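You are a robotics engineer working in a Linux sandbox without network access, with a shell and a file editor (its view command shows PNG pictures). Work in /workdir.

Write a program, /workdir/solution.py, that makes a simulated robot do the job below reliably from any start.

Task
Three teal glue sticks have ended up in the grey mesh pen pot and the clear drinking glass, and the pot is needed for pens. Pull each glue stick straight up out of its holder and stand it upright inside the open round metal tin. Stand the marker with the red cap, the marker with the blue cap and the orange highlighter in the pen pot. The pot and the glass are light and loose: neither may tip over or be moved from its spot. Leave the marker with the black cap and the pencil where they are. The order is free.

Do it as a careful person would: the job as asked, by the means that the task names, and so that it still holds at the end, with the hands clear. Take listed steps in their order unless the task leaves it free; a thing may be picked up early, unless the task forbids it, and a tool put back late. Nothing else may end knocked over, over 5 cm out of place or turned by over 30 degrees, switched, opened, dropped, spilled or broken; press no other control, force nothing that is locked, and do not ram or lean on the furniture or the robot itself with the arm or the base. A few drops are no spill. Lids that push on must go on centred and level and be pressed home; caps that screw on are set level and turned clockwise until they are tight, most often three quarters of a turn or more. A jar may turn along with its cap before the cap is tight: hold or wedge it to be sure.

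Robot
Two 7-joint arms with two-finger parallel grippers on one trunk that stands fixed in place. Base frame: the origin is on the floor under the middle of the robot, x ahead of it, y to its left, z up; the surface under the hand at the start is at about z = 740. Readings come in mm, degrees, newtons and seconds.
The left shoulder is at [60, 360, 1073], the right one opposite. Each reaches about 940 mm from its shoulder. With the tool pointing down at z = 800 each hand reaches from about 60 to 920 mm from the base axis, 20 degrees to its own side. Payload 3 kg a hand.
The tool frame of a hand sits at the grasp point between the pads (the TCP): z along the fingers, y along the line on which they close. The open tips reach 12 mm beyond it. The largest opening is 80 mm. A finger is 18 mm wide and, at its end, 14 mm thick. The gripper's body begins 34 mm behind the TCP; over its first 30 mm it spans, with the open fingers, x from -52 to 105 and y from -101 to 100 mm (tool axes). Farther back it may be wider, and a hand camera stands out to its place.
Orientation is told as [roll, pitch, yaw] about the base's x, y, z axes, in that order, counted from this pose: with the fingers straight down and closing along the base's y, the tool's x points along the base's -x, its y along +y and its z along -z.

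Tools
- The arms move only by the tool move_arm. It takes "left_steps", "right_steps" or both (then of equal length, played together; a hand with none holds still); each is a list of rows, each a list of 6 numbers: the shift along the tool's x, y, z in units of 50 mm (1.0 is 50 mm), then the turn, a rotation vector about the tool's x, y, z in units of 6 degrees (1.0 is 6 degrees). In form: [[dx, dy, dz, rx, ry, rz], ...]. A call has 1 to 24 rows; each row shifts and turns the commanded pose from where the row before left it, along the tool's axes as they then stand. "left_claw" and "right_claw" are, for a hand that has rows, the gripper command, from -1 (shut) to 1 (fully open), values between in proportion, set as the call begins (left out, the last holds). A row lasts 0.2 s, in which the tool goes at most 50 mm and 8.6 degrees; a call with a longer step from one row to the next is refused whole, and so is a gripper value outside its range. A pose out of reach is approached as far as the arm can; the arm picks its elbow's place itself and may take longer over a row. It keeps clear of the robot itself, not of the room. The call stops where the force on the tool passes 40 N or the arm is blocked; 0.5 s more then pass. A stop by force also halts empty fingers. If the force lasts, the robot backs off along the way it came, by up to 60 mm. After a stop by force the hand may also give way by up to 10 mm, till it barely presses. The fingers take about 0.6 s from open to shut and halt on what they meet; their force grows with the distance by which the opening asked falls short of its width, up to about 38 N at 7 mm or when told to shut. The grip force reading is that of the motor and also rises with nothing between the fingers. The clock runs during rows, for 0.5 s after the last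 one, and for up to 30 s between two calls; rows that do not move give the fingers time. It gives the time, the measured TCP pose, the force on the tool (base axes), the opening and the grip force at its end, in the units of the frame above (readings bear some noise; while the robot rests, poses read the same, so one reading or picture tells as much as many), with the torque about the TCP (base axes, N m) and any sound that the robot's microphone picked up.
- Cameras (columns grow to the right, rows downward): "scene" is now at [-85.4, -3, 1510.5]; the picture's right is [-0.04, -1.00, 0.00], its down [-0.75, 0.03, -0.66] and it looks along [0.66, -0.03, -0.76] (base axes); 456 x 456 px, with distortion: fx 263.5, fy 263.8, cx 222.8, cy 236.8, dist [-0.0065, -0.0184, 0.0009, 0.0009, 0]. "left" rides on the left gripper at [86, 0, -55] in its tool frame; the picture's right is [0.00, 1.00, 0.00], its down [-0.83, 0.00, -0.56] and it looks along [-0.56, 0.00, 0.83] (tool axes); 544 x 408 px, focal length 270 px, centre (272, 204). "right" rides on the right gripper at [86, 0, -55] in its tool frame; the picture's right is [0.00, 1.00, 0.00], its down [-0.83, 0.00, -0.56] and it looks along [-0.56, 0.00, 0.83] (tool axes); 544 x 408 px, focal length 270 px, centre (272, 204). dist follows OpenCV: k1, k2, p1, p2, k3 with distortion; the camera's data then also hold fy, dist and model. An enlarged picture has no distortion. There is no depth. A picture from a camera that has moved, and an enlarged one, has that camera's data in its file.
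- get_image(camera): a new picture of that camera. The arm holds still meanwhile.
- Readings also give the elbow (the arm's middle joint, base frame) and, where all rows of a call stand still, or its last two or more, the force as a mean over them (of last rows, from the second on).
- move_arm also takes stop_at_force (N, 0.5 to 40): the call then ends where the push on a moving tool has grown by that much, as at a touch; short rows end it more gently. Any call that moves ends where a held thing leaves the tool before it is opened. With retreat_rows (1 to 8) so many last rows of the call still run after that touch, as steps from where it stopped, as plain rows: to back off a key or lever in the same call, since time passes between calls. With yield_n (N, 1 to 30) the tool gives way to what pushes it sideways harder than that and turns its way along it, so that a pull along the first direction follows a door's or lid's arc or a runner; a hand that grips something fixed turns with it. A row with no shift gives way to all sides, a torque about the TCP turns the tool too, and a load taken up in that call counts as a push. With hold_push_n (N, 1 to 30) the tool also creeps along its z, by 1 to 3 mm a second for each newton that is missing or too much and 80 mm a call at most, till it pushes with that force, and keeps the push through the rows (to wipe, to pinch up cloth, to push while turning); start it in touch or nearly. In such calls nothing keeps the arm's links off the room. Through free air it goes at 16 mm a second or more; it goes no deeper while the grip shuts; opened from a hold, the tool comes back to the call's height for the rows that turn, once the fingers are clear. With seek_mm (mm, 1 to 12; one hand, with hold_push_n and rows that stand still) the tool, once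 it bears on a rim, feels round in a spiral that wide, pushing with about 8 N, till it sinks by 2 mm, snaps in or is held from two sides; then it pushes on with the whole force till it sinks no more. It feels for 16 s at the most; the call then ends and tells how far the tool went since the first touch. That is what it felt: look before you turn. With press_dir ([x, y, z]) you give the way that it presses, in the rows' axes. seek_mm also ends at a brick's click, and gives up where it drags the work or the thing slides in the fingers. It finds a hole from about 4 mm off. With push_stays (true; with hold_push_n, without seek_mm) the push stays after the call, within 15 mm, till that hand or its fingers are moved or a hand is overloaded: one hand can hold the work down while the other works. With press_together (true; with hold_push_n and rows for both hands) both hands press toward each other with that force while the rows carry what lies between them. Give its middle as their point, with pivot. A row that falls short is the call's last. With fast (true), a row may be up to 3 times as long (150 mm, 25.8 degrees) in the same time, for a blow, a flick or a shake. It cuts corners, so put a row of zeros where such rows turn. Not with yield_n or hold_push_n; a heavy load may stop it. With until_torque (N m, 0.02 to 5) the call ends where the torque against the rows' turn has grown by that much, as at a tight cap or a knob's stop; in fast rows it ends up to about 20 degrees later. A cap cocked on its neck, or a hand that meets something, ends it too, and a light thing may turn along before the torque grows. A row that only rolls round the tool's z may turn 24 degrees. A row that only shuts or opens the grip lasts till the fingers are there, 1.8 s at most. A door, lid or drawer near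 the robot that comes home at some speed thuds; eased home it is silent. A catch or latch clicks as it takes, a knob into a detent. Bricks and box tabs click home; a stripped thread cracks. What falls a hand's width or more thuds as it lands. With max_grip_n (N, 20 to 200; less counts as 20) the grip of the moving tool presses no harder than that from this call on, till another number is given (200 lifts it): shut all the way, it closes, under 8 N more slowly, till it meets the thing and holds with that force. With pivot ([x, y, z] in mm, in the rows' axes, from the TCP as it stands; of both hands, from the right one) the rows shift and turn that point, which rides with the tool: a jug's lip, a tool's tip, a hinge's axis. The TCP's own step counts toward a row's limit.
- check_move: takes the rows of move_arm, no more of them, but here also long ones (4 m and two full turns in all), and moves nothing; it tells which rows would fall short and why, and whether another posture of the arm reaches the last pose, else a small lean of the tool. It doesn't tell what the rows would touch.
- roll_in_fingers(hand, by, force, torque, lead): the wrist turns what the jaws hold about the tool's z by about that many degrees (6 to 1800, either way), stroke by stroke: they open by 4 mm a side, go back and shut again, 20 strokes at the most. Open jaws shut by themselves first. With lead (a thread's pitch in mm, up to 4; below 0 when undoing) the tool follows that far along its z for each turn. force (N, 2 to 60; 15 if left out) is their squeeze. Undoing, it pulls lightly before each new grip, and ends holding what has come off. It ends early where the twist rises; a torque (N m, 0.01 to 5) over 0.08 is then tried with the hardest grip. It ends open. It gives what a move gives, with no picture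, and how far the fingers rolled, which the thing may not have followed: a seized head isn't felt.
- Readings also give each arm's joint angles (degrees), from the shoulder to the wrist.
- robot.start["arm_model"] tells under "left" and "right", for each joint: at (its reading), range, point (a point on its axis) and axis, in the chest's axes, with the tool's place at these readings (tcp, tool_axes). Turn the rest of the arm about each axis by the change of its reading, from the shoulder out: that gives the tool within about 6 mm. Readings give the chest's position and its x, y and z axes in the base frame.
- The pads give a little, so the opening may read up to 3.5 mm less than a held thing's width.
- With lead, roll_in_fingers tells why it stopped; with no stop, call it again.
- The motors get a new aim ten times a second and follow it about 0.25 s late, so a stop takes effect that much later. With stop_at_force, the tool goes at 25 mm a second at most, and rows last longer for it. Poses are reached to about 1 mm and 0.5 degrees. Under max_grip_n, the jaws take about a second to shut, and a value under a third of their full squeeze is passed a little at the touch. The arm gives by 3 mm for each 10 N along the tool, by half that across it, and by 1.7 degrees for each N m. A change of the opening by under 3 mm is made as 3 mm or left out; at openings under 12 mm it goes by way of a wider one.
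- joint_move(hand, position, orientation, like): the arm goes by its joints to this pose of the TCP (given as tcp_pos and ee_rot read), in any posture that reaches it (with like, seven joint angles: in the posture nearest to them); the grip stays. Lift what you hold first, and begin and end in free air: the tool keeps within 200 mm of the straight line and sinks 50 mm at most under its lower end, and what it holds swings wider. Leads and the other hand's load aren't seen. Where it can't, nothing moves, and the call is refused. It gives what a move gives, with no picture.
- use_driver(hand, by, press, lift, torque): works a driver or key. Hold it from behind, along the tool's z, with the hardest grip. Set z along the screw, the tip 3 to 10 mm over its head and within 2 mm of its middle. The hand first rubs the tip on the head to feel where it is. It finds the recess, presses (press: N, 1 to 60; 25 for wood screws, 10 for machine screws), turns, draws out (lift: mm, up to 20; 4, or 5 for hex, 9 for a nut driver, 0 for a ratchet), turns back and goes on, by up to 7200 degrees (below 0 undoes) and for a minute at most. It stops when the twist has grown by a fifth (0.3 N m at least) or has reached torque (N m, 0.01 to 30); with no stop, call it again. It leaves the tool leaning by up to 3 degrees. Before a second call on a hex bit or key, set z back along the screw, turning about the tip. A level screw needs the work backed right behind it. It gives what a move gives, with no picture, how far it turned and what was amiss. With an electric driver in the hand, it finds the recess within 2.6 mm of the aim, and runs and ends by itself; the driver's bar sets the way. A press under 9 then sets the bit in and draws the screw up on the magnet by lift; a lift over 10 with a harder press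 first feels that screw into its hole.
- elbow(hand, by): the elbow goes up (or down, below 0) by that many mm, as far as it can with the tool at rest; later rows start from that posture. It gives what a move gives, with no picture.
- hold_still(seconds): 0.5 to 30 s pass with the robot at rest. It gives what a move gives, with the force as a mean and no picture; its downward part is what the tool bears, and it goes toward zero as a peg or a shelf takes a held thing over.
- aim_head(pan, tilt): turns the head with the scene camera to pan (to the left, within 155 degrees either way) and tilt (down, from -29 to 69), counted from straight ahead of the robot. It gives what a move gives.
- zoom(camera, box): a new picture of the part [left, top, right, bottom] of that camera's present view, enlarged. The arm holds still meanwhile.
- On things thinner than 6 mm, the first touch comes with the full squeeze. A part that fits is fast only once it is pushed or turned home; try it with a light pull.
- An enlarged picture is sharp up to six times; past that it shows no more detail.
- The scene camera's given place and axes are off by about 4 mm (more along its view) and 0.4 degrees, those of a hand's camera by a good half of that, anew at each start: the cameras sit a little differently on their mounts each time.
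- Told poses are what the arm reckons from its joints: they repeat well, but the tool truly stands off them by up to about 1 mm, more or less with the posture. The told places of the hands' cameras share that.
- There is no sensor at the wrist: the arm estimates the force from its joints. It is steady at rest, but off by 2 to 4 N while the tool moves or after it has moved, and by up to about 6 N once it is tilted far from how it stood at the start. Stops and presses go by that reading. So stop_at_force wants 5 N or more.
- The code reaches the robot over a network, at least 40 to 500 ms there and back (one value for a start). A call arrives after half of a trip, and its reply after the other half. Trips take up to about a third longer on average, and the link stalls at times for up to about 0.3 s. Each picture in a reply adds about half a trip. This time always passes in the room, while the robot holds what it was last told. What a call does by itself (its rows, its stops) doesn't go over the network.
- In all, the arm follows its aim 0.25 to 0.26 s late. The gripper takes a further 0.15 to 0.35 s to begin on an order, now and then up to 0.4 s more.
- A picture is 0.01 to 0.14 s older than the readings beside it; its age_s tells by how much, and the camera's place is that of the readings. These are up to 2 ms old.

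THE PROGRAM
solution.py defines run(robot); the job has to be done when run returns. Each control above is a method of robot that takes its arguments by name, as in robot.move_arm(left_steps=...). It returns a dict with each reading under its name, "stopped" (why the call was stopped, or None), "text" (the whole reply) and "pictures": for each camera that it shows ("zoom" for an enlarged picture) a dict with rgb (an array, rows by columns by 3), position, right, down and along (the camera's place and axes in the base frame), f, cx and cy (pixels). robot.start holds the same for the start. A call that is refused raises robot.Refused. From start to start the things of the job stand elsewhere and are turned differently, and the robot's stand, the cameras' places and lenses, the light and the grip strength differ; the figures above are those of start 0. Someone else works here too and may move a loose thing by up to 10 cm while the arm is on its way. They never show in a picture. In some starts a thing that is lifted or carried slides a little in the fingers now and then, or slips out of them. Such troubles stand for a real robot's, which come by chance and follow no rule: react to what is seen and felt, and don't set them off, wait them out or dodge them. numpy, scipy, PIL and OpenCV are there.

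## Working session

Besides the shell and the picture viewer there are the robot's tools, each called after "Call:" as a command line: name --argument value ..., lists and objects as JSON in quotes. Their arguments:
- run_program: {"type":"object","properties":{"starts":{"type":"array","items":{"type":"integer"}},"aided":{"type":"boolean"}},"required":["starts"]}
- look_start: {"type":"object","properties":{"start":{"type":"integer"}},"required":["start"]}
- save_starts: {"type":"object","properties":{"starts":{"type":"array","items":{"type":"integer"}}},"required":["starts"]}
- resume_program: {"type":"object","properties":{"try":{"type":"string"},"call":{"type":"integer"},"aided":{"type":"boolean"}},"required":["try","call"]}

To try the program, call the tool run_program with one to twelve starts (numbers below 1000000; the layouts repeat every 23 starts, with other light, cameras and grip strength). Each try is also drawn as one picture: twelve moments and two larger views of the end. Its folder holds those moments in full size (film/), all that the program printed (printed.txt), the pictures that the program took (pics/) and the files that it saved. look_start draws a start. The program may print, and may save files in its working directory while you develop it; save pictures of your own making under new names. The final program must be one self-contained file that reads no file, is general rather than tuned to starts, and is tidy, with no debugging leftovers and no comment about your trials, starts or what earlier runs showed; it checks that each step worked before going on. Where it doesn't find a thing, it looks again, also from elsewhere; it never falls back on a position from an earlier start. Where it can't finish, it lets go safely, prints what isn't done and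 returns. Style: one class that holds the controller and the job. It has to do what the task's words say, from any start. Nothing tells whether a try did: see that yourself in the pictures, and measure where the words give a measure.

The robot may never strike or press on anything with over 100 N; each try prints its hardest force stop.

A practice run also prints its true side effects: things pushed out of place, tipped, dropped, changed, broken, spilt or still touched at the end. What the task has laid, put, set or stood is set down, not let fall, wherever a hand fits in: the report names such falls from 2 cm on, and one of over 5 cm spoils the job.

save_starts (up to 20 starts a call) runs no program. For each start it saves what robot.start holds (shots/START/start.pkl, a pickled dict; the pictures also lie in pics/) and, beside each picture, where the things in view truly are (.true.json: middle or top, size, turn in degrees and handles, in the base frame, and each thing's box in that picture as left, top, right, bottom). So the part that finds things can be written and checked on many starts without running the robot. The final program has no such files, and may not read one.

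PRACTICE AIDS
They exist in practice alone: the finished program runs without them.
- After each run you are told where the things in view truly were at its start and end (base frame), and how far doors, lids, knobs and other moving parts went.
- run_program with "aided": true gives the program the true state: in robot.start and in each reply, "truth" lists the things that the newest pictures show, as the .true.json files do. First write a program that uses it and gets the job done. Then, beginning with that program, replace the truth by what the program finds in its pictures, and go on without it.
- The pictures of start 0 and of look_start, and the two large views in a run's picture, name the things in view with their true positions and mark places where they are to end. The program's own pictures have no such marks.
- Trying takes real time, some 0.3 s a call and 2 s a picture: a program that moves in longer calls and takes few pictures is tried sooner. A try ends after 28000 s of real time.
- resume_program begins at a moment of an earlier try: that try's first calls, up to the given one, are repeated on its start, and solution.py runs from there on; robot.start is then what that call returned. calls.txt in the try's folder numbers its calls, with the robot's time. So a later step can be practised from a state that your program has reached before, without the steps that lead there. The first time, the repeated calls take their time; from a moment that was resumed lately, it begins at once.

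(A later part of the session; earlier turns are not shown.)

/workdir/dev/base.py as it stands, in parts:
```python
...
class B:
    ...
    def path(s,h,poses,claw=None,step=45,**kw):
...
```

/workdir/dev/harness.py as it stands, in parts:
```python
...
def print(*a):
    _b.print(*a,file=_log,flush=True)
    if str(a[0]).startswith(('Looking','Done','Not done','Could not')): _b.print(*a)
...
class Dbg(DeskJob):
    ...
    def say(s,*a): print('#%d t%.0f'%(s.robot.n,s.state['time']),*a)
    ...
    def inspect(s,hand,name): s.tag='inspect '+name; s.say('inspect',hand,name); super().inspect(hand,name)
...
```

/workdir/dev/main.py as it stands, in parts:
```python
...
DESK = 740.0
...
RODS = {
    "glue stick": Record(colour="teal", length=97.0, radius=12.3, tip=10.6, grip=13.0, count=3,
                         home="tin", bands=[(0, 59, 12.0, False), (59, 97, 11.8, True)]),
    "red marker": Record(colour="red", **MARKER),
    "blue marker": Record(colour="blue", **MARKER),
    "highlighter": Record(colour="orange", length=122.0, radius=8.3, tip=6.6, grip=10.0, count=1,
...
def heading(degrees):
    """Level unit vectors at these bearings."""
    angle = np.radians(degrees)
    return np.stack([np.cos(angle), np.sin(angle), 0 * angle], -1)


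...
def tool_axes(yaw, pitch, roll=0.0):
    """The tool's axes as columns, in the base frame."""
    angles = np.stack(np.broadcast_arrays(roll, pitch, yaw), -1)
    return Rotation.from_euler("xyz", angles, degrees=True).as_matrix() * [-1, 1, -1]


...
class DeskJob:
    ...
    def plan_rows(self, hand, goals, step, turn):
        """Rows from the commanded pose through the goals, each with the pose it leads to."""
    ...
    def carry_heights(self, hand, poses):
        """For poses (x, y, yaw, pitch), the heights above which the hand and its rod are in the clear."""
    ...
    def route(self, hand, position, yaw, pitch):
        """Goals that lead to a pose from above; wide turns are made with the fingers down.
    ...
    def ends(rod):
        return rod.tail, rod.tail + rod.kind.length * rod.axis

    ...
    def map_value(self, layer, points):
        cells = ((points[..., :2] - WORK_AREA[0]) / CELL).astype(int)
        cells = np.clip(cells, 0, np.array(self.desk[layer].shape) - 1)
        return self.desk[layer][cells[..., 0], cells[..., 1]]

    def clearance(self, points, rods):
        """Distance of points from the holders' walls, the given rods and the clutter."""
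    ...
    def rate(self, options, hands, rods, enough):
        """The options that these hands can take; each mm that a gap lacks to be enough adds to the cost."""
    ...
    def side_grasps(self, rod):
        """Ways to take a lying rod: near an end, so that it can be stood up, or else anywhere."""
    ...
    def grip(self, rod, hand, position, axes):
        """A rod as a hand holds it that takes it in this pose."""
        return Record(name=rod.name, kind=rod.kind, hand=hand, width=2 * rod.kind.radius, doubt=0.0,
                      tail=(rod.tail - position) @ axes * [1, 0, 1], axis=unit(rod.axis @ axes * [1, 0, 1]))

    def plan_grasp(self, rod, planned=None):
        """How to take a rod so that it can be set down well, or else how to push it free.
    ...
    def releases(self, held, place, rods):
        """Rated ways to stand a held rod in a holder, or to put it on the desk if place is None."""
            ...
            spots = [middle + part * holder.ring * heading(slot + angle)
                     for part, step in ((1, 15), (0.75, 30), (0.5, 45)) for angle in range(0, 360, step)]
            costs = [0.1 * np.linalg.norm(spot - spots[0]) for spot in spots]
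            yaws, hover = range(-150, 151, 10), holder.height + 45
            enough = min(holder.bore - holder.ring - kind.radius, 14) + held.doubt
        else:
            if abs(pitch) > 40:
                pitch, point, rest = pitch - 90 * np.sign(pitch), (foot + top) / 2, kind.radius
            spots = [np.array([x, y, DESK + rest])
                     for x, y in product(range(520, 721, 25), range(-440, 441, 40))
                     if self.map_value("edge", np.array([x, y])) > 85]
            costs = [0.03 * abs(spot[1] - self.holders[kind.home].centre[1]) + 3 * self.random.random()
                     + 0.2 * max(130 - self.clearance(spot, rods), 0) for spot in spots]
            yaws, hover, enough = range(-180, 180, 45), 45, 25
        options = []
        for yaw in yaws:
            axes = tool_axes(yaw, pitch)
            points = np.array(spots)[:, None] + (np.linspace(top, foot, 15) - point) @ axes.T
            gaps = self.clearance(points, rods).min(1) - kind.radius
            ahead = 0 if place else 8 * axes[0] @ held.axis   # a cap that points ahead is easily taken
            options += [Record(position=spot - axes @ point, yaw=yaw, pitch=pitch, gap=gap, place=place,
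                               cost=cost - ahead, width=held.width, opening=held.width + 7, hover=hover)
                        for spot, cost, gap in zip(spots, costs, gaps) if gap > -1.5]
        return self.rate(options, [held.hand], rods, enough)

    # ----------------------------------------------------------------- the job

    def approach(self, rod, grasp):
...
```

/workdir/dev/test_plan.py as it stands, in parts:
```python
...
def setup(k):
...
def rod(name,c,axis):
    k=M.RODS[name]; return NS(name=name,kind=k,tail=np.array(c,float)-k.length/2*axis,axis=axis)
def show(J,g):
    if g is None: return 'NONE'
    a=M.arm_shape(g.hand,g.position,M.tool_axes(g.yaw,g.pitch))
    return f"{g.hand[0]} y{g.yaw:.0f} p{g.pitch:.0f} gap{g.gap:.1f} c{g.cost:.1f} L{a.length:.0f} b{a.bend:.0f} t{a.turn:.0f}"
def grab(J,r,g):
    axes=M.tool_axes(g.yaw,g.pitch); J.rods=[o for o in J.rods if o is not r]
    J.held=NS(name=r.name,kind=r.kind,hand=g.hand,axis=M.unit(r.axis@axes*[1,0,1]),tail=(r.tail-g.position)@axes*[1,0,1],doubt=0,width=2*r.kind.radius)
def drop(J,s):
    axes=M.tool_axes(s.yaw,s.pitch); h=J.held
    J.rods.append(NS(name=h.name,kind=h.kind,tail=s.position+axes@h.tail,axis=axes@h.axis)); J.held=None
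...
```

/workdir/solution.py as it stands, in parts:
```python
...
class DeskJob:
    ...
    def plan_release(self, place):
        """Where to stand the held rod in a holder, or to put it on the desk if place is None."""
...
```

```bash
cd /workdir/dev; cat harness.py; echo ------; cat test_plan.py; echo ------; cat load.py; echo -----; cat build.sh; echo ----; cat test_land.py
```

```text
# ---- development harness
import pickle, traceback, time as _time, builtins as _b
_log=open('log.txt','w')
def print(*a):
    _b.print(*a,file=_log,flush=True)
    if str(a[0]).startswith(('Looking','Done','Not done','Could not')): _b.print(*a)
_NM={'glue stick':'glue stick','highlighter':'highlighter','red marker':'marker pen','blue marker':'marker pen'}
_HN={'pot':'pen pot','tin':'cable tin','glass':'tumbler'}
def _r(x,n=1): return np.round(np.asarray(x,float),n).tolist()
class Proxy:
    def __init__(s,robot): s._r=robot; s.start=robot.start; s.Refused=robot.Refused; s.truth=robot.start.get('truth') or []; s.n=0; s.log=[]
    def __getattr__(s,k):
        f=getattr(s._r,k)
        def g(**kw):
            s.n+=1; r=f(**kw)
            if k in('get_image','zoom'): s.truth=r.get('truth') or []
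            if k=='check_move' and 'fall short' in r['text']: print('      check:',r['text'][:230].replace('\n',' '))
            if k=='joint_move': print('      #%d joint_move'%s.n,kw['hand'],[round(q) for q in s.last[kw['hand']+'_joint angles']],'->',[round(q) for q in r[kw['hand']+'_joint angles']])
            if 'left_joint angles' in r: s.last=r
            if k=='move_arm':
                heard=[l for l in r['text'].split('\n') if 'heard' in l]
                h='left' if 'left_steps' in kw else 'right'
                s.log.append((s.n,r['time'],h,r[h+'_tcp_pos'],r[h+'_ee_rot'],r[h+'_grip_width'],r[h+'_ft_force'],[round(q) for q in r[h+'_joint angles']],r['stopped'],r[h+'_elbow']))
                if heard or r['stopped']: print('      #%d t%.0f'%(s.n,r['time']),h,r[h+'_tcp_pos'],'F',r[h+'_ft_force'],(r['stopped'] or '')[:60],heard or '')
            return r
        return g
class Dbg(DeskJob):
    def __init__(s,robot):
        super().__init__(Proxy(robot)); s.shots=[]; s.tag='start'
    def say(s,*a): print('#%d t%.0f'%(s.robot.n,s.state['time']),*a)
    def shoot(s,hand,points=None):
        p=super().shoot(hand,points)
        import copy
        s.shots.append(dict(n=s.robot.n,tag=s.tag,hand=hand,poses={h:(s.measured(h),s.opening(h)) for h in SIDE},pic=p,pose=s.measured(hand),w=s.opening(hand),truth=s.robot.truth,held=copy.deepcopy(s.held),rods=copy.deepcopy(s.rods),holders=copy.deepcopy(s.holders)))
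        return p
    def err(s,rod):
        mid=rod.tail+rod.kind.length/2*rod.axis
        T=[t for t in s.robot.truth if t['name']==_NM[rod.name] and 'centre' in t]
        o=f"{rod.name[:4]}{_r(mid,0)} el{np.degrees(np.arcsin(np.clip(rod.axis[2],-1,1))):.0f} az{bearing(rod.axis):.0f}"
        if hasattr(rod,'quality'): o+=f" q{rod.quality:.2f}"
        if T:
            t=min(T,key=lambda t:np.linalg.norm(mid-t['centre']))
            if np.linalg.norm(mid-t['centre'])<40: o+=f" e{_r(mid-t['centre'])} t{t['tilt']}/{t['yaw']:.0f}"
        return o
    def refit_holder(s,name,views):
        old=s.holders[name].centre
        d=super().refit_holder(name,views)
        T=[t for t in s.robot.truth if t['name']==_HN[name]]
        print('    ',name,_r(s.holders[name].centre),'q%.2f'%s.hq,'d%.1f'%d,'e',_r(s.holders[name].centre-T[0]['centre'][:2]) if T else '')
        return d
    def fit_holder(s,name,views,low,high):
        c,q=super().fit_holder(name,views,low,high); s.hq=q
        if q<.42: print('     weak',name,_r(c) if c is not None else c,'%.2f'%q)
        return c,q
    def find_rod(s,name,views,place):
        r=super().find_rod(name,views,place)
        if r is not None and r.quality>(.15 if place else .35): print('       ?',place,s.err(r))
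        return r
    def fit_rod(s,*a):
        r=super().fit_rod(*a); s.rq=r.quality; return r
    def refit_rod(s,rod,views):
        try: super().refit_rod(rod,views)
        finally: rod.quality=s.rq; print('     refit',s.err(rod))
    def rod_score(s,*a):
        r=super().rod_score(*a); s.last=r; return r
    def climb(s,*a,**k):
        r=super().climb(*a,**k); s.lastclimb=r; return r
    def refit_held(s):
        s.tag='held'; old=s.carried(); r=super().refit_held()
        print('     held',s.err(old),'fit',_r(s.lastclimb[0]),'q%.2f'%s.lastclimb[1],'moved %.1f'%r,'-> '+s.err(s.carried())); return r
    def survey(s,v): s.tag='survey'; s.say('SURVEY'); return super().survey(v)
    def inspect(s,hand,name): s.tag='inspect '+name; s.say('inspect',hand,name); super().inspect(hand,name)
    def fetch(s,rod,g): s.tag='fetch'; s.say('FETCH',s.err(rod)); super().fetch(rod,g)
    def deliver(s): s.tag='deliver'; s.say('DELIVER w',s.opening(s.held.hand)); super().deliver()
    def best(s,*a):
        t=_time.process_time(); c=super().best(*a)
        print('     plan',(c.hand,_r(c.position),'yaw %.0f pitch %.0f open %.1f gap %.1f cost %.1f'%(c.yaw,c.pitch,c.opening,c.gap,c.cost)) if c else None,'%.1fs'%(_time.process_time()-t)); return c
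    def lower(s,hand,position,beyond=0.0):
        r=super().lower(hand,position,beyond); s.say('   lowered off',_r(s.measured(hand)[0]-position),'q',[round(q) for q in s.state[hand+'_joint angles']]); return r
def run(robot):
    j=Dbg(robot)
    try: j.run()
    except BaseException: print('Could not',traceback.format_exc()[-400:])
    j.say('END','lowest elbow',min((l[9] for l in j.robot.log),key=lambda e:e[2]))

    pickle.dump(dict(shots=j.shots,cameras=j.cameras,desk=j.desk,log=j.robot.log,start={k:v for k,v in robot.start.items()}),open('data.pkl','wb'))
------
import json,pickle,sys,glob,numpy as np,cv2
import main as M
from types import SimpleNamespace as NS
from load import load
DESK0=load('010_start0')['desk']
def things(k):
    T={}
    for f in glob.glob(f'/workdir/shots/{k}/pics/*.true.json'):
        for t in json.load(open(f))['things']:
            if 'centre' in t: T[(t['name'],tuple(t['centre']))]=t
    return list(T.values())
def setup(k):
    st=pickle.load(open(f'/workdir/shots/{k}/start.pkl','rb'))
    J=M.DeskJob(NS(start=st)); J.reaches=lambda *a:True; J.plan_release=lambda p:J.best(J.releases(J.held,p,J.rods)); J.route=lambda *a:[]; J.make_room_for=lambda h:None
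    T=things(k)
    pot=np.array([t for t in T if t['name']=='pen pot'][0]['centre'][:2])
    sh=((pot-[740,-50])/M.CELL).astype(int)
    J.desk={'edge':np.minimum(np.arange(380,1080,2)[:,None]-(pot[0]-185),200.)+0*DESK0['edge'],'clutter':np.roll(DESK0['clutter'],sh,(0,1))}
    for n,h in (('pot','pen pot'),('tin','cable tin'),('glass','tumbler')):
        J.set_holder(n,np.array(([t['centre'][:2] for t in T if t['name']==h]+[pot+[-10,-350]])[0],float))
    return J,T
def rod(name,c,axis):
    k=M.RODS[name]; return NS(name=name,kind=k,tail=np.array(c,float)-k.length/2*axis,axis=axis)
def show(J,g):
    if g is None: return 'NONE'
    a=M.arm_shape(g.hand,g.position,M.tool_axes(g.yaw,g.pitch))
    return f"{g.hand[0]} y{g.yaw:.0f} p{g.pitch:.0f} gap{g.gap:.1f} c{g.cost:.1f} L{a.length:.0f} b{a.bend:.0f} t{a.turn:.0f}"
def grab(J,r,g):
    axes=M.tool_axes(g.yaw,g.pitch); J.rods=[o for o in J.rods if o is not r]
    J.held=NS(name=r.name,kind=r.kind,hand=g.hand,axis=M.unit(r.axis@axes*[1,0,1]),tail=(r.tail-g.position)@axes*[1,0,1],doubt=0,width=2*r.kind.radius)
def drop(J,s):
    axes=M.tool_axes(s.yaw,s.pitch); h=J.held
    J.rods.append(NS(name=h.name,kind=h.kind,tail=s.position+axes@h.tail,axis=axes@h.axis)); J.held=None
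if __name__=='__main__':
  S=[]
  import os
  if os.environ.get('SL'): M.HOLDERS['pot'].slots=eval(os.environ['SL'])
  for k in (map(int,sys.argv[1:]) if len(sys.argv)>1 else range(23)):
    J,T=setup(k)
    P=[t for t in T if t['name'] in('marker pen','highlighter')]
    print(k,'pot',J.holders['pot'].centre,len(P),'printer' if J.desk['clutter'].min()<1 else '')
    J.rods=[rod('highlighter' if t['name']=='highlighter' else 'red marker',t['centre'],M.heading(t['yaw'])) for t in P]
    for r in sorted(J.rods,key=lambda r:r.tail[1]):
        g=J.plan_grasp(r); o=f"   {r.name[:3]} {(r.tail+r.kind.length/2*r.axis)[:2].round()} az{M.bearing(r.axis):.0f}: {show(J,g)}"
        if g:
            grab(J,r,g); s=J.plan_release('pot'); o+='  ->  '+show(J,s)
            if not s:
                s=J.plan_release(None); o+=f' lay {s.position.round()} '+show(J,s); drop(J,s); r=J.rods[-1]; g=J.plan_grasp(r); o+=' again '+show(J,g); grab(J,r,g); s=J.plan_release('pot'); o+='  ->  '+show(J,s)
            if s: drop(J,s); S.append((s.gap,s.cost))
            J.held=None
        print(o)
  S=np.array(S); print(np.percentile(S[:,0],[0,10,33,50]).round(1),np.percentile(S[:,1],[50,67,90,100]).round(1))
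------
import pickle,glob,numpy as np
from PIL import Image, ImageDraw
def load(run): return pickle.load(open(f'/workdir/runs/{run}/data.pkl','rb'))
def sheet(ims,out='/tmp/m.png',cols=4,scale=1,labels=None):
    ims=[Image.fromarray(np.ascontiguousarray(i).astype(np.uint8)).convert('RGB') for i in ims]
    w=max(i.width for i in ims);h=max(i.height for i in ims)
    W=Image.new('RGB',(w*cols,h*((len(ims)+cols-1)//cols))); d=ImageDraw.Draw(W)
    for k,i in enumerate(ims):
        W.paste(i,(w*(k%cols),h*(k//cols)))
        if labels: d.text((w*(k%cols)+3,h*(k//cols)+3),str(labels[k]),fill=(255,0,255))
    if scale!=1: W=W.resize((int(W.width*scale),int(W.height*scale)),Image.LANCZOS)
    W.save(out)
import cv2
def draw(J,view,rgb,rods,col=(255,0,255)):
    import main as M
    im=np.ascontiguousarray(np.clip(rgb,0,255).astype(np.uint8)).copy()
    for r in rods:
        for a,b,rad,c in r.kind.bands:
            P=M.cylinder_points(r.tail+a*r.axis,r.tail+b*r.axis,rad)
            h=cv2.convexHull((np.column_stack(J.project(view,P))*16).astype(np.int32))
            cv2.polylines(im,[h],True,col,1,cv2.LINE_AA,4)
    return im
def job(run):
    import main as M
    from types import SimpleNamespace as NS
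    D=load(run); J=M.DeskJob(NS(start=D['start'])); J.cameras=D['cameras']; J.desk=D['desk']; return J,D
def restore(J,d):
    import copy, main as M
    from base import rpy_of
    J.held,J.rods,J.holders=copy.deepcopy((d['held'],d['rods'],d['holders']))
    h=d['hand']; J.state=dict(J.state); J.state[h+'_tcp_pos']=d['pose'][0]; J.state[h+'_ee_rot']=rpy_of(d['pose'][1]); J.state[h+'_grip_width']=d['w']
    J.shoot=lambda *a:d['pic']
def view(J,d):
    restore(J,d); return J.snap(d['hand'])
-----
#!/bin/sh
cd /workdir
if [ "$1" = final ]; then cp dev/main.py solution.py; else cat dev/main.py dev/harness.py > solution.py; fi
python3 -m pyflakes solution.py 2>/dev/null; python3 -c "import ast;ast.parse(open('solution.py').read())"; wc -l solution.py
----
from test_plan import *
import time
from collections import Counter
UP=M.UP
rng=np.random.default_rng(int(sys.argv[1]))
C=Counter()
for trial in range(int(sys.argv[2])):
    k=int(rng.integers(23)); J,T=setup(k); pot=J.holders['pot'].centre; tin=J.holders['tin'].centre
    name=['red marker','highlighter','glue stick'][trial%3]; kind=M.RODS[name]
    fixed=[NS(name='glue stick',kind=M.RODS['glue stick'],tail=np.array([*tin,744])+33*M.heading(a),axis=UP) for a in ((0,120,240) if trial%3<2 else (0,))]
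    if trial%3<2: fixed.append(NS(name='blue marker',kind=M.RODS['blue marker'],tail=np.array([*pot,744])+21*M.heading(245),axis=UP))
    while 1:
        c=[pot,pot,tin][trial%3] if rng.random()<.7 else pot
        r=rod(name,[*(c+rng.uniform(-150,150,2)),740+kind.radius],M.heading(rng.uniform(0,360)))
        P=np.linspace(*J.ends(r),20); g=J.clearance(P,[]).min()-kind.radius
        if 0<g<35 and J.holder_of(r) is None and J.map_value('edge',P).min()>0 and all(np.linalg.norm(P[:,:2]-h.centre,axis=1).min()>h.radius for h in J.holders.values()): break
    o=f"L{k} {name[:4]} {(np.mean(J.ends(r),0)[:2]-pot).round()} az{M.bearing(r.axis):.0f} gap{g:.0f}:"; res='loop'
    for step in range(6):
        J.rods=fixed+[r]; J.failures=[name]*step
        g=J.plan_grasp(r)
        if g is None: o+=' NONE'; res='none'; break
        if g.stroke is not None:
            o+=f' push({g.hand[0]} y{g.yaw:.0f} p{g.pitch:.0f} g{g.gap:.1f})'
            a,b=J.ends(r)
            if np.linalg.norm(a-g.position)<np.linalg.norm(b-g.position): a=a+.9*g.stroke; b=a+M.unit(b-.1*g.stroke-a)*kind.length
            else: b=b+.9*g.stroke; a=b+M.unit(a-.1*g.stroke-b)*kind.length
            r.tail,r.axis=a,M.unit(b-a); continue
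        grab(J,r,g); s=J.plan_release(kind.home)
        o+=f' grasp({g.hand[0]} p{g.pitch} g{g.gap:.1f})'
        if s: o+=' HOME'; res='home%d'%step; J.held=None; break
        s=J.plan_release(None)
        if not s: o+=' NOLAY'; res='nolay'; break
        drop(J,s); r=J.rods[-1]; o+=f' lay{(s.position[:2]-pot).round()}'
    C[name[:4],res]+=1
    if res not in('home0',): print(o,flush=True)
print(sorted(C.items()))
```

```bash
cd /workdir/dev; python3 - <<'E'
s=open('main.py').read()
old="""            costs = [0.03 * abs(spot[1] - self.holders[kind.home].centre[1]) + 3 * self.random.random()
                     + 0.2 * max(130 - self.clearance(spot, rods), 0) for spot in spots]
"""
new="""            costs = [0.03 * abs(spot[1] - self.holders[kind.home].centre[1]) + 3 * self.random.random()
                     + 0.1 * max(130 - self.clearance(spot, rods), 0) + 0.2 * max(spot[0] - 650, 0)
                     for spot in spots]
"""
assert old in s
open('main.py','w').write(s.replace(old,new))
E
time python3 test_plan.py > /tmp/plan.txt; grep -c . /tmp/plan.txt; grep -E "NONE|lay" /tmp/plan.txt; tail -1 /tmp/plan.txt
```

```text
93
   red [598. -21.] az-123: l y-123 p0 gap6.3 c22.5 L583 b35 t-87  ->  NONE lay [704.  71. 753.] l y-45 p0 gap24.5 c13.0 L628 b41 t-21 again r y135 p30 gap11.0 c2.7 L688 b58 t-70  ->  r y70 p-60 gap6.4 c0.8 L579 b44 t-134
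   red [694. 189.] az151: l y-209 p0 gap12.0 c19.5 L568 b33 t166  ->  NONE lay [654. 191. 753.] l y-45 p0 gap26.2 c7.4 L541 b29 t-29 again l y-45 p22 gap12.0 c15.5 L612 b61 t-19  ->  NONE
   red [618.  76.] az-176: l y4 p22 gap12.0 c15.5 L630 b63 t21  ->  NONE lay [645.  53. 755.] l y90 p22 gap34.7 c9.5 L567 b29 t77 again l y90 p30 gap12.0 c3.0 L556 b33 t60  ->  l y-80 p-60 gap6.4 c0.9 L635 b44 t-124
[5.9 5.9 6.4 6.4] [0.9 1.2 1.7 2.3]
real	0m46.906s
user	0m42.874s
sys	0m4.176s
```

```bash
cd /workdir/dev; grep -B4 -A3 "694. 189" /tmp/plan.txt; cat > /tmp/t.py <<'E'
import sys; sys.path.insert(0,'/workdir/dev')
from test_plan import *
k=int(sys.argv[1]); J,T=setup(k)
P=[t for t in T if t['name'] in('marker pen','highlighter')]
J.rods=[rod('highlighter' if t['name']=='highlighter' else 'red marker',t['centre'],M.heading(t['yaw'])) for t in P]
for r in sorted(J.rods,key=lambda r:r.tail[1]):
    print(r.name,np.round(J.ends(r)))
    others=[o for o in J.rods if o is not r]
    rated=J.rate(list(J.side_grasps(r)),M.SIDE,others,10)
    seen=set()
    for o in sorted(rated,key=lambda o:o.cost):
        key=o.hand,o.style
        if key in seen: continue
        seen.add(key)
        held=J.grip(r,o.hand,o.position,M.tool_axes(o.yaw,o.pitch))
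        rel=J.releases(held,'pot',others)
        print('   ',key,show(J,o),len(rel),show(J,min(rel,key=lambda s:s.cost)) if rel else None)
E
python3 /tmp/t.py $(grep -B4 "694. 189" /tmp/plan.txt | grep pot | tail -1 | cut -d' ' -f1)
```

```text
   red [576. 243.] az-151: l y29 p30 gap12.0 c1.5 L581 b63 t22  ->  l y-80 p-60 gap6.4 c0.8 L522 b48 t-141
   red [702. 295.] az-90: l y-90 p30 gap12.0 c1.8 L609 b54 t-48  ->  l y-90 p-60 gap6.4 c0.9 L561 b57 t-136
   hig [647. 449.] az-49: l y-49 p30 gap12.0 c2.4 L619 b64 t-33  ->  l y-70 p-60 gap5.9 c1.6 L495 b45 t-146
12 pot [690.  50.] 3 printer
   red [694. 189.] az151: l y-209 p0 gap12.0 c19.5 L568 b33 t166  ->  NONE lay [654. 191. 753.] l y-45 p0 gap26.2 c7.4 L541 b29 t-29 again l y-45 p22 gap12.0 c15.5 L612 b61 t-19  ->  NONE
   red [567. 135.] az-78: l y102 p30 gap12.0 c3.7 L450 b26 t40  ->  l y-80 p-60 gap6.4 c0.8 L563 b49 t-136
   hig [538. 314.] az-77: l y-77 p30 gap12.0 c2.5 L487 b47 t-29  ->  l y-90 p-60 gap5.9 c1.8 L604 b59 t-131
13 pot [690.  50.] 3 printer
red marker [[753. 156. 749.]
 [635. 222. 749.]]
    ('left', None) l y-209 p0 gap12.0 c5.5 L568 b33 t166 0 None
    ('left', (1, 0)) l y-209 p0 gap12.0 c6.0 L534 b28 t165 0 None
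red marker [[553. 201. 749.]
 [581.  69. 749.]]
    ('right', None) r y102 p30 gap12.0 c2.1 L703 b79 t-42 0 None
    ('left', (-1, 30)) l y102 p30 gap12.0 c2.9 L450 b26 t40 381 l y-80 p-60 gap6.4 c0.8 L563 b49 t-136
    ('left', None) l y102 p30 gap12.0 c2.9 L456 b25 t41 45 l y-110 p-60 gap2.0 c6.0 L637 b74 t-132
    ('right', (-1, 0)) r y102 p0 gap12.0 c3.9 L657 b46 t-54 0 None
    ('left', (-1, 22)) l y102 p22 gap12.0 c4.4 L446 b19 t52 435 l y-70 p-68 gap6.4 c0.7 L548 b50 t-146
highlighter [[524. 373. 748.]
 [552. 255. 748.]]
    ('left', None) l y-77 p30 gap12.0 c0.7 L466 b44 t-29 0 None
    ('left', (1, 30)) l y-77 p30 gap9.9 c0.9 L487 b47 t-29 381 l y-110 p-60 gap6.7 c1.1 L635 b74 t-131
    ('left', (1, 22)) l y-77 p22 gap12.0 c2.0 L469 b38 t-33 437 l y-110 p-68 gap6.8 c1.0 L641 b80 t-134
    ('left', (-1, 30)) l y103 p30 gap12.0 c2.1 L417 b32 t32 381 l y-110 p-60 gap6.7 c1.1 L635 b74 t-131
    ('right', (1, 30)) r y-77 p30 gap9.9 c2.5 L672 b36 t93 208 r y100 p-60 gap5.9 c1.8 L623 b62 t-129
    ('right', None) r y-77 p30 gap12.0 c2.7 L685 b37 t97 0 None
    ('right', (1, 22)) r y-77 p22 gap12.0 c3.6 L678 b39 t106 242 r y100 p-68 gap6.5 c1.2 L626 b68 t-133
    ('left', (-1, 22)) l y103 p22 gap12.0 c3.8 L410 b24 t40 437 l y-110 p-68 gap6.8 c1.0 L641 b80 t-134
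```

```bash
cd /workdir/dev; python3 - <<'E'
s=open('main.py').read()
old=s[s.index("            spots = [np.array([x, y, DESK + rest])"):s.index("        return self.rate(options, [held.hand], rods, enough)")]
new="""            spots = [np.array([x, y, DESK + rest])
                     for x, y in product(range(520, 721, 25), range(-440, 441, 40))
                     if self.map_value("edge", np.array([x, y])) > 85]
            costs = [0.03 * abs(y - self.holders[kind.home].centre[1]) + 0.2 * max(x - 650, 0)
                     + 3 * self.random.random() for x, y, _ in spots]
            yaws, hover, enough = range(-180, 180, 45), 45, 25
        spots, options = np.array(spots), []
        for yaw in yaws:
            axes = tool_axes(yaw, pitch)
            points = spots[:, None] + (np.linspace(top, foot, 15) - point) @ axes.T
            gaps = self.clearance(points, rods).min(1) - kind.radius
            extras = np.zeros(len(spots))
            if not place:                      # a cap that points ahead, into the open, is easily taken
                way = axes @ held.axis * [1, 1, 0]
                extras = 0.15 * np.maximum(110 - self.clearance(spots + 120 * way, rods), 0) - 6 * way[0]
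            options += [Record(position=spot - axes @ point, yaw=yaw, pitch=pitch, gap=gap, place=place,
                               cost=cost, width=held.width, opening=held.width + 7, hover=hover)
                        for spot, cost, gap in zip(spots, costs + extras, gaps) if gap > -1.5]
"""
open('main.py','w').write(s.replace(old,new))
E
time python3 test_plan.py > /tmp/plan.txt; grep -c . /tmp/plan.txt; grep -E "NONE|lay" /tmp/plan.txt; tail -1 /tmp/plan.txt; python3 test_land.py 1 45
```

```text
93
   red [598. -21.] az-123: l y-123 p0 gap6.3 c22.5 L583 b35 t-87  ->  NONE lay [679. 129. 753.] l y45 p0 gap25.2 c8.3 L584 b35 t65 again l y45 p30 gap12.0 c1.8 L658 b67 t42  ->  l y-80 p-60 gap6.4 c0.9 L635 b44 t-124
   red [694. 189.] az151: l y-209 p0 gap12.0 c19.5 L568 b33 t166  ->  NONE lay [654. 249. 753.] l y45 p0 gap24.1 c6.1 L528 b28 t56 again l y45 p30 gap12.0 c1.6 L622 b65 t32  ->  l y-80 p-60 gap6.4 c0.8 L563 b49 t-136
   red [618.  76.] az-176: l y4 p22 gap12.0 c15.5 L630 b63 t21  ->  NONE lay [645.  53. 755.] l y90 p22 gap34.7 c13.6 L567 b29 t77 again l y90 p30 gap12.0 c3.0 L556 b33 t60  ->  l y-80 p-60 gap6.4 c0.9 L635 b44 t-124
[5.9 5.9 6.4 6.4] [0.9 1.1 1.7 2.3]
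L10 red  [ 98. -27.] az-162 gap10: push(l y-207 p20 g2.0) push(r y-122 p35 g4.9) NONE
L10 glue [-111. -317.] az-11 gap7: grasp(l p30 g5.6) lay[-124.   11.] grasp(l p30 g12.0) lay[-120.   15.] grasp(l p30 g12.0) lay[-120.   15.] grasp(l p30 g12.0) lay[-120.   15.] grasp(l p30 g12.0) lay[-120.   15.] grasp(l p30 g12.0) lay[-120.   15.]
L18 red  [ 125. -138.] az-170 gap24: grasp(r p0 g9.5) lay[-95. 103.] grasp(l p30 g12.0) HOME
L20 high [ 42. 106.] az-147 gap24: grasp(l p30 g12.0) lay[-74. 186.] grasp(l p30 g12.0) HOME
L10 glue [  63. -107.] az-44 gap26: push(r y181 p0 g7.4) NONE
L10 high [-47.  13.] az71 gap1: NONE
L17 glue [-151. -314.] az93 gap17: push(r y-117 p35 g22.3) NONE
L22 red  [  59. -111.] az135 gap16: push(r y150 p0 g10.0) push(r y201 p20 g9.9) NONE
L1 high [78. 29.] az-30 gap15: push(l y-210 p20 g2.1) grasp(l p0 g7.0) lay[-101.  150.] grasp(l p22 g2.0) HOME
L9 glue [-138. -172.] az-77 gap15: NONE
L22 red  [ 74. -17.] az75 gap28: NONE
L6 high [108.  70.] az-143 gap20: grasp(l p0 g4.7) lay[-69. 160.] grasp(l p30 g12.0) HOME
L5 glue [ -11. -211.] az48 gap1: NONE
L6 red  [-98. -92.] az-167 gap26: NONE
L7 high [  32. -140.] az155 gap15: grasp(r p0 g5.4) lay[-146.  160.] grasp(l p22 g12.0) HOME
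L10 glue [-154. -249.] az122 gap19: NONE
L20 high [-100.  -67.] az-162 gap16: NONE
L11 glue [  14. -293.] az139 gap7: NONE
L9 high [  49. -102.] az159 gap7: NONE
L18 glue [-85. -53.] az-165 gap4: NONE
L4 red  [-119.  -32.] az49 gap26: NONE
L18 glue [79. 63.] az-100 gap20: grasp(l p30 g12.0) lay[-120.  125.] grasp(l p30 g12.0) HOME
L20 glue [-127. -321.] az60 gap8: grasp(r p30 g12.0) lay[-106.  150.] grasp(l p30 g2.0) HOME
L22 glue [-109.  -23.] az-167 gap10: NONE
L1 high [ 76. -97.] az-64 gap17: NONE
L18 high [ 45. -39.] az-158 gap5: NONE
L11 glue [  14. -244.] az-144 gap27: push(r y-9 p35 g13.9) grasp(r p30 g12.0) lay[-108.  150.] grasp(l p30 g2.3) HOME
L0 high [ 64. -90.] az-133 gap12: NONE
L9 red  [111. -50.] az115 gap34: grasp(r p0 g6.2) lay[-82. 170.] grasp(l p30 g12.0) HOME
L6 high [-117.  -16.] az40 gap25: grasp(r p0 g12.0) lay[-64. 160.] grasp(l p22 g12.0) HOME
L22 glue [ -48. -294.] az-136 gap16: NONE
[(('glue', 'home0'), 2), (('glue', 'home1'), 2), (('glue', 'home2'), 1), (('glue', 'loop'), 1), (('glue', 'none'), 9), (('high', 'home0'), 4), (('high', 'home1'), 4), (('high', 'home2'), 1), (('high', 'none'), 6), (('red ', 'home0'), 8), (('red ', 'home1'), 2), (('red ', 'none'), 5)]
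real	0m47.399s
user	0m43.935s
sys	0m3.623s
```

```bash
cd /workdir/dev; python3 - <<'E'
s=open('harness.py').read()
s=s.replace("def inspect(s,hand,name): s.tag='inspect '+name; s.say('inspect',hand,name); super().inspect(hand,name)","def inspect(s,hand,name,d): s.tag='inspect '+name; s.say('inspect',hand,name,d); super().inspect(hand,name,d)")
s=s.replace("""'yaw %.0f pitch %.0f open %.1f gap %.1f cost %.1f'%(c.yaw,c.pitch,c.opening,c.gap,c.cost))""","""'yaw %.0f pitch %.0f open %.1f gap %.1f cost %.1f'%(c.yaw,c.pitch,c.opening,c.gap,c.cost),getattr(c,'style',''),getattr(c,'stroke',''),getattr(c,'place',''))""")
open('harness.py','w').write(s)
E
cat > test_route.py <<'E'
from test_plan import *
import time
J,T=setup(int(sys.argv[1])); del J.route
P=[t for t in T if t['name'] in('marker pen','highlighter')]
tin=J.holders['tin'].centre; pot=J.holders['pot'].centre
J.rods=[rod(n,t['centre'],M.heading(t['yaw'])) for n,t in zip(['red marker','blue marker','highlighter'],P)]
J.rods+=[NS(name='glue stick',kind=M.RODS['glue stick'],tail=np.array([*tin,744])+33*M.heading(a),axis=M.UP) for a in (0,120,240)]
print(pot,tin)
for r in J.rods[:3]:
    g=J.plan_grasp(r); grab(J,r,g)
    J.aim[g.hand]=NS(position=g.position+30*M.UP,yaw=g.yaw,pitch=g.pitch,axes=M.tool_axes(g.yaw,g.pitch))
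    t=time.time(); s=J.plan_release('pot'); t1=time.time()
    print(r.name,g.position.round(),show(J,g),show(J,s),'%.2f'%(t1-t), J.carry_heights(g.hand,np.array([[*g.position[:2],g.yaw,g.pitch]])))
    if not s: J.held=None; J.rods.append(r); continue
    R=J.route(s.hand,s.position+s.hover*M.UP,s.yaw,s.pitch)
    for p,y,pi in R[::2]+R[-1:]: print('    ',p.round(),round(y),round(pi))
    print(len(R),len(J.plan_rows(s.hand,R,24,6)))
    drop(J,s)
E
python3 test_route.py 8
```

```text
[640.  50.] [ 569. -108.]
red marker [462.  41. 756.] r y170 p30 gap12.0 c4.1 L481 b25 t-46 r y120 p-60 gap6.4 c1.0 L634 b76 t-132 0.38 [870.]
     [462.  41. 890.] 170 30
     [502.  41. 890.] 170 30
     [542.  41. 890.] 170 30
     [582.  41. 900.] 170 30
     [584.  41. 920.] 170 18
     [586.  40. 940.] 170 6
     [592.  38. 940.] 164 0
     [600.  36. 940.] 153 0
     [608.  33. 940.] 142 0
     [616.  31. 940.] 131 0
     [624.  28. 940.] 120 0
     [626.  27. 940.] 120 -11
     [628.  27. 960.] 120 -22
     [630.  26. 990.] 120 -33
     [ 632.   25. 1000.] 120 -44
     [ 633.   25. 1000.] 120 -55
     [ 634.   25. 1003.] 120 -60
     [ 634.   25. 1003.] 120 -60
33 37
blue marker [554. 176. 755.] l y-10 p22 gap8.6 c3.6 L530 b52 t6 l y-90 p-68 gap6.4 c0.9 L563 b64 t-141 0.40 [830.]
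     [554. 176. 840.] -10 22
     [584. 176. 850.] -10 22
     [588. 170. 850.] -10 11
     [592. 164. 850.] -10 0
     [599. 152. 850.] -21 0
     [607. 141. 860.] -33 0
     [615. 129. 880.] -44 0
     [623. 117. 880.] -56 0
     [630. 106. 890.] -67 0
     [638.  94. 910.] -79 0
     [646.  83. 910.] -90 0
     [648.  79. 910.] -90 -11
     [651.  75. 930.] -90 -23
     [654.  71. 970.] -90 -34
     [656.  67. 990.] -90 -45
     [ 659.   63. 1010.] -90 -57
     [ 661.   59. 1030.] -90 -68
     [ 661.   59. 1003.] -90 -68
34 37
highlighter [614. 400. 756.] l y-53 p30 gap12.0 c2.4 L550 b55 t-30 l y-80 p-60 gap5.9 c1.6 L509 b51 t-143 0.26 [790.]
     [614. 400. 800.] -53 30
     [615. 360. 820.] -56 19
     [617. 319. 840.] -60 8
     [618. 278. 860.] -63 -4
     [620. 237. 870.] -66 -15
     [622. 197. 890.] -70 -26
     [623. 156. 890.] -73 -38
     [625. 115. 990.] -77 -49
     [ 626.   74. 1020.] -80 -60
     [626.  74. 999.] -80 -60
18 23
```

```bash
cd /workdir/runs; grep -h "held" 017*/log.txt | sed -E 's/.*fit (\[[^]]*\]).*moved ([0-9.]+).*/\2 \1/' | sort -rn | head -20; grep -c held 017*/log.txt; cd ../dev; ./build.sh
```

```text
10.5 [-4.7, -1.6, -1.0, 0.4, 3.0]
9.4 [-4.9, -0.3, 0.0, 0.4, 1.3]
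9.0 [-3.8, -0.3, 1.3, 1.0, 1.7]
8.8 [-2.0, 6.5, 2.0, 0.5, -0.0]
8.0 [-3.6, -0.6, 1.1, 0.0, -1.2]
7.5 [-1.4, -7.0, 0.0, 1.4, -1.0]
7.4 [-3.0, 0.9, 1.3, 1.0, -1.9]
7.3 [-3.8, -0.7, -0.1, 0.5, 1.9]
7.2 [-3.4, 0.9, 0.3, -0.5, -1.6]
6.3 [-2.2, -0.6, -2.1, -1.5, -0.3]
5.5 [-2.3, -1.8, -0.7, 2.0, -0.0]
4.2 [-3.2, -1.9, 2.7, -1.6, -0.0]
4.2 [-0.2, 4.1, -0.0, -3.0, 0.0]
3.7 [0.1, -2.2, 2.3, -2.1, 0.8]
3.7 [-0.9, -2.5, 2.4, -1.8, 1.0]
3.4 [-0.8, -2.1, 2.5, -0.8, 0.1]
2.9 [1.5, -1.6, -0.8, -0.3, -1.0]
2.8 [-0.5, -0.6, 2.6, -3.7, -0.0]
2.5 [-1.3, 0.4, -0.7, -3.1, 1.6]
2.4 [0.3, -2.0, 0.7, -1.5, 0.0]
017_start11/log.txt:9
017_start12/log.txt:13
017_start13/log.txt:6
017_start14/log.txt:6
017_start16/log.txt:6
017_start17/log.txt:10
017_start20/log.txt:6
017_start22/log.txt:12
017_start3/log.txt:7
017_start5/log.txt:18
017_start6/log.txt:6
017_start8/log.txt:6
1435 solution.py
```

Call:
run_program --starts '[31,35,36]' --aided true

```text
start 31: the program ran to its end; ended at 566 s after 273 calls; force stops 0; side effects: none; picture: runs/018_start31/film.png
truly, at the start (base frame, mm): glue stick middle [625.0, 50.0, 792.0], turned -90.0 degrees; tin top [569.0, -108.0, 744.0], turned 83.0 degrees; glue stick middle [655.0, 50.0, 792.0], turned -90.0 degrees; glue stick middle [630.0, -300.0, 800.0], turned -90.0 degrees; marker pen middle [510.0, 33.0, 749.0], turned -10.0 degrees; pen pot middle [640.0, 50.0, 789.0], turned -90.0 degrees; highlighter middle [506.0, 184.0, 748.0], turned 170.0 degrees; marker pen middle [583.0, 441.0, 749.0], turned -53.0 degrees; tumbler middle [630.0, -300.0, 786.0], turned -90.0 degrees; cable tin middle [569.0, -108.0, 775.0], turned 83.0 degrees; lake photo middle [777.0, -315.0, 740.0], turned -84.0 degrees; clear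 cables sticker middle [769.0, -144.0, 740.0], turned -106.0 degrees; backing of the cables sticker middle [772.0, -135.0, 740.0], turned -106.0 degrees; clear explore sticker middle [761.0, 169.0, 740.0], turned -97.0 degrees; backing of the explore sticker middle [762.0, 178.0, 740.0], turned -97.0 degrees; pencil middle [800.0, -450.0, 744.0], turned -30.0 degrees
truly, at the end (base frame, mm): glue stick middle [603.0, -108.0, 792.0], turned -130.0 degrees; tin top [569.0, -108.0, 744.0], turned 83.0 degrees; glue stick middle [552.0, -79.0, 792.0], turned -130.0 degrees; glue stick middle [550.0, -138.0, 792.0], turned 10.0 degrees; marker pen middle [631.0, 30.0, 811.0], turned 115.0 degrees; pen pot middle [640.0, 50.0, 789.0], turned -90.0 degrees; highlighter middle [662.0, 57.0, 805.0], turned -84.0 degrees; marker pen middle [626.0, 63.0, 811.0], turned -66.0 degrees; tumbler middle [630.0, -300.0, 786.0], turned -90.0 degrees; cable tin middle [569.0, -108.0, 775.0], turned 83.0 degrees
truly, parts that move: printer power button slides from 0 (shut) to 2 (open) mm: -0 at the start, -0 to -0 on the way, -0 at the end; printer copy button slides from 0 (shut) to 2 (open) mm: -0 at the start, -0 to -0 on the way, -0 at the end; printer scan button slides from 0 (shut) to 2 (open) mm: -0 at the start, -0 to -0 on the way, -0 at the end; printer test button slides from 0 (shut) to 2 (open) mm: -0 at the start, -0 to -0 on the way, -0 at the end; printer stop button slides from 0 (shut) to 2 (open) mm: -0 at the start, -0 to -0 on the way, -0 at the end
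Looking again: the red marker is not where it was.
Done.

start 35: the program ran to its end; ended at 744 s after 331 calls; force stops 0; side effects: none; picture: runs/018_start35/film.png
truly, at the start (base frame, mm): glue stick middle [675.0, 50.0, 792.0], turned -90.0 degrees; tin top [590.0, -125.0, 744.0], turned 125.0 degrees; glue stick middle [705.0, 50.0, 792.0], turned -90.0 degrees; glue stick middle [680.0, -300.0, 800.0], turned -90.0 degrees; marker pen middle [567.0, 135.0, 749.0], turned -78.0 degrees; pen pot middle [690.0, 50.0, 789.0], turned -90.0 degrees; highlighter middle [538.0, 314.0, 748.0], turned -77.0 degrees; marker pen middle [694.0, 189.0, 749.0], turned 151.0 degrees; tumbler middle [680.0, -300.0, 786.0], turned -90.0 degrees; cable tin middle [590.0, -125.0, 775.0], turned 125.0 degrees
truly, at the end (base frame, mm): glue stick middle [625.0, -126.0, 792.0], turned -130.0 degrees; tin top [590.0, -125.0, 744.0], turned 125.0 degrees; glue stick middle [575.0, -96.0, 792.0], turned -93.0 degrees; glue stick middle [575.0, -155.0, 792.0], turned 25.0 degrees; marker pen middle [682.0, 31.0, 811.0], turned -85.0 degrees; pen pot middle [690.0, 50.0, 789.0], turned -90.0 degrees; highlighter middle [712.0, 53.0, 805.0], turned -86.0 degrees; marker pen middle [679.0, 67.0, 811.0], turned -66.0 degrees; tumbler middle [680.0, -300.0, 786.0], turned -90.0 degrees; cable tin middle [590.0, -125.0, 775.0], turned 125.0 degrees
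truly, parts that move: printer power button slides from 0 (shut) to 2 (open) mm: -0 at the start, -0 to -0 on the way, -0 at the end; printer copy button slides from 0 (shut) to 2 (open) mm: -0 at the start, -0 to -0 on the way, -0 at the end; printer scan button slides from 0 (shut) to 2 (open) mm: -0 at the start, -0 to -0 on the way, -0 at the end; printer test button slides from 0 (shut) to 2 (open) mm: -0 at the start, -0 to -0 on the way, -0 at the end; printer stop button slides from 0 (shut) to 2 (open) mm: -0 at the start, -0 to -0 on the way, -0 at the end
Looking again: the glue stick left the fingers.
Looking again: the blue marker was put on the desk for a better grip.
Done.

start 36: the program ran to its end; ended at 993 s after 534 calls; force stops 0; side effects: none; picture: runs/018_start36/film.png
truly, at the start (base frame, mm): glue stick middle [675.0, 50.0, 792.0], turned -90.0 degrees; tin top [669.0, -105.0, 744.0], turned -87.0 degrees; glue stick middle [705.0, 50.0, 792.0], turned -90.0 degrees; glue stick middle [680.0, -300.0, 800.0], turned -90.0 degrees; marker pen middle [551.0, 90.0, 749.0], turned -100.0 degrees; pen pot middle [690.0, 50.0, 789.0], turned -90.0 degrees; highlighter middle [679.0, 349.0, 748.0], turned 14.0 degrees; marker pen middle [659.0, 194.0, 749.0], turned 31.0 degrees; tumbler middle [680.0, -300.0, 786.0], turned -90.0 degrees; cable tin middle [669.0, -105.0, 775.0], turned -87.0 degrees
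truly, at the end (base frame, mm): glue stick middle [701.0, -105.0, 792.0], turned -70.0 degrees; tin top [669.0, -105.0, 744.0], turned -87.0 degrees; glue stick middle [654.0, -75.0, 792.0], turned -130.0 degrees; glue stick middle [653.0, -134.0, 792.0], turned 25.0 degrees; marker pen middle [683.0, 29.0, 811.0], turned -86.0 degrees; pen pot middle [690.0, 50.0, 789.0], turned -90.0 degrees; highlighter middle [678.0, 68.0, 805.0], turned 125.0 degrees; marker pen middle [710.0, 49.0, 811.0], turned -87.0 degrees; tumbler middle [680.0, -300.0, 786.0], turned -90.0 degrees
truly, parts that move: printer copy button slides from 0 (shut) to 2 (open) mm: -0 at the start, -0 to -0 on the way, -0 at the end; printer power button slides from 0 (shut) to 2 (open) mm: -0 at the start, -0 to -0 on the way, -0 at the end; printer scan button slides from 0 (shut) to 2 (open) mm: -0 at the start, -0 to -0 on the way, -0 at the end; printer test button slides from 0 (shut) to 2 (open) mm: -0 at the start, -0 to -0 on the way, -0 at the end; printer stop button slides from 0 (shut) to 2 (open) mm: -0 at the start, -0 to -0 on the way, -0 at the end
Looking again: the highlighter left the fingers.
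Looking again: the highlighter was put on the desk for a better grip.
Looking again: the highlighter is not where it was.
Looking again: the highlighter left the fingers.
Looking again: the highlighter was put on the desk for a better grip.
Looking again: the left hand fell short: out of reach.
Looking again: the left hand fell short: out of reach.
Looking again: the highlighter left the fingers.
Looking again: the highlighter left the fingers.
Done.
```

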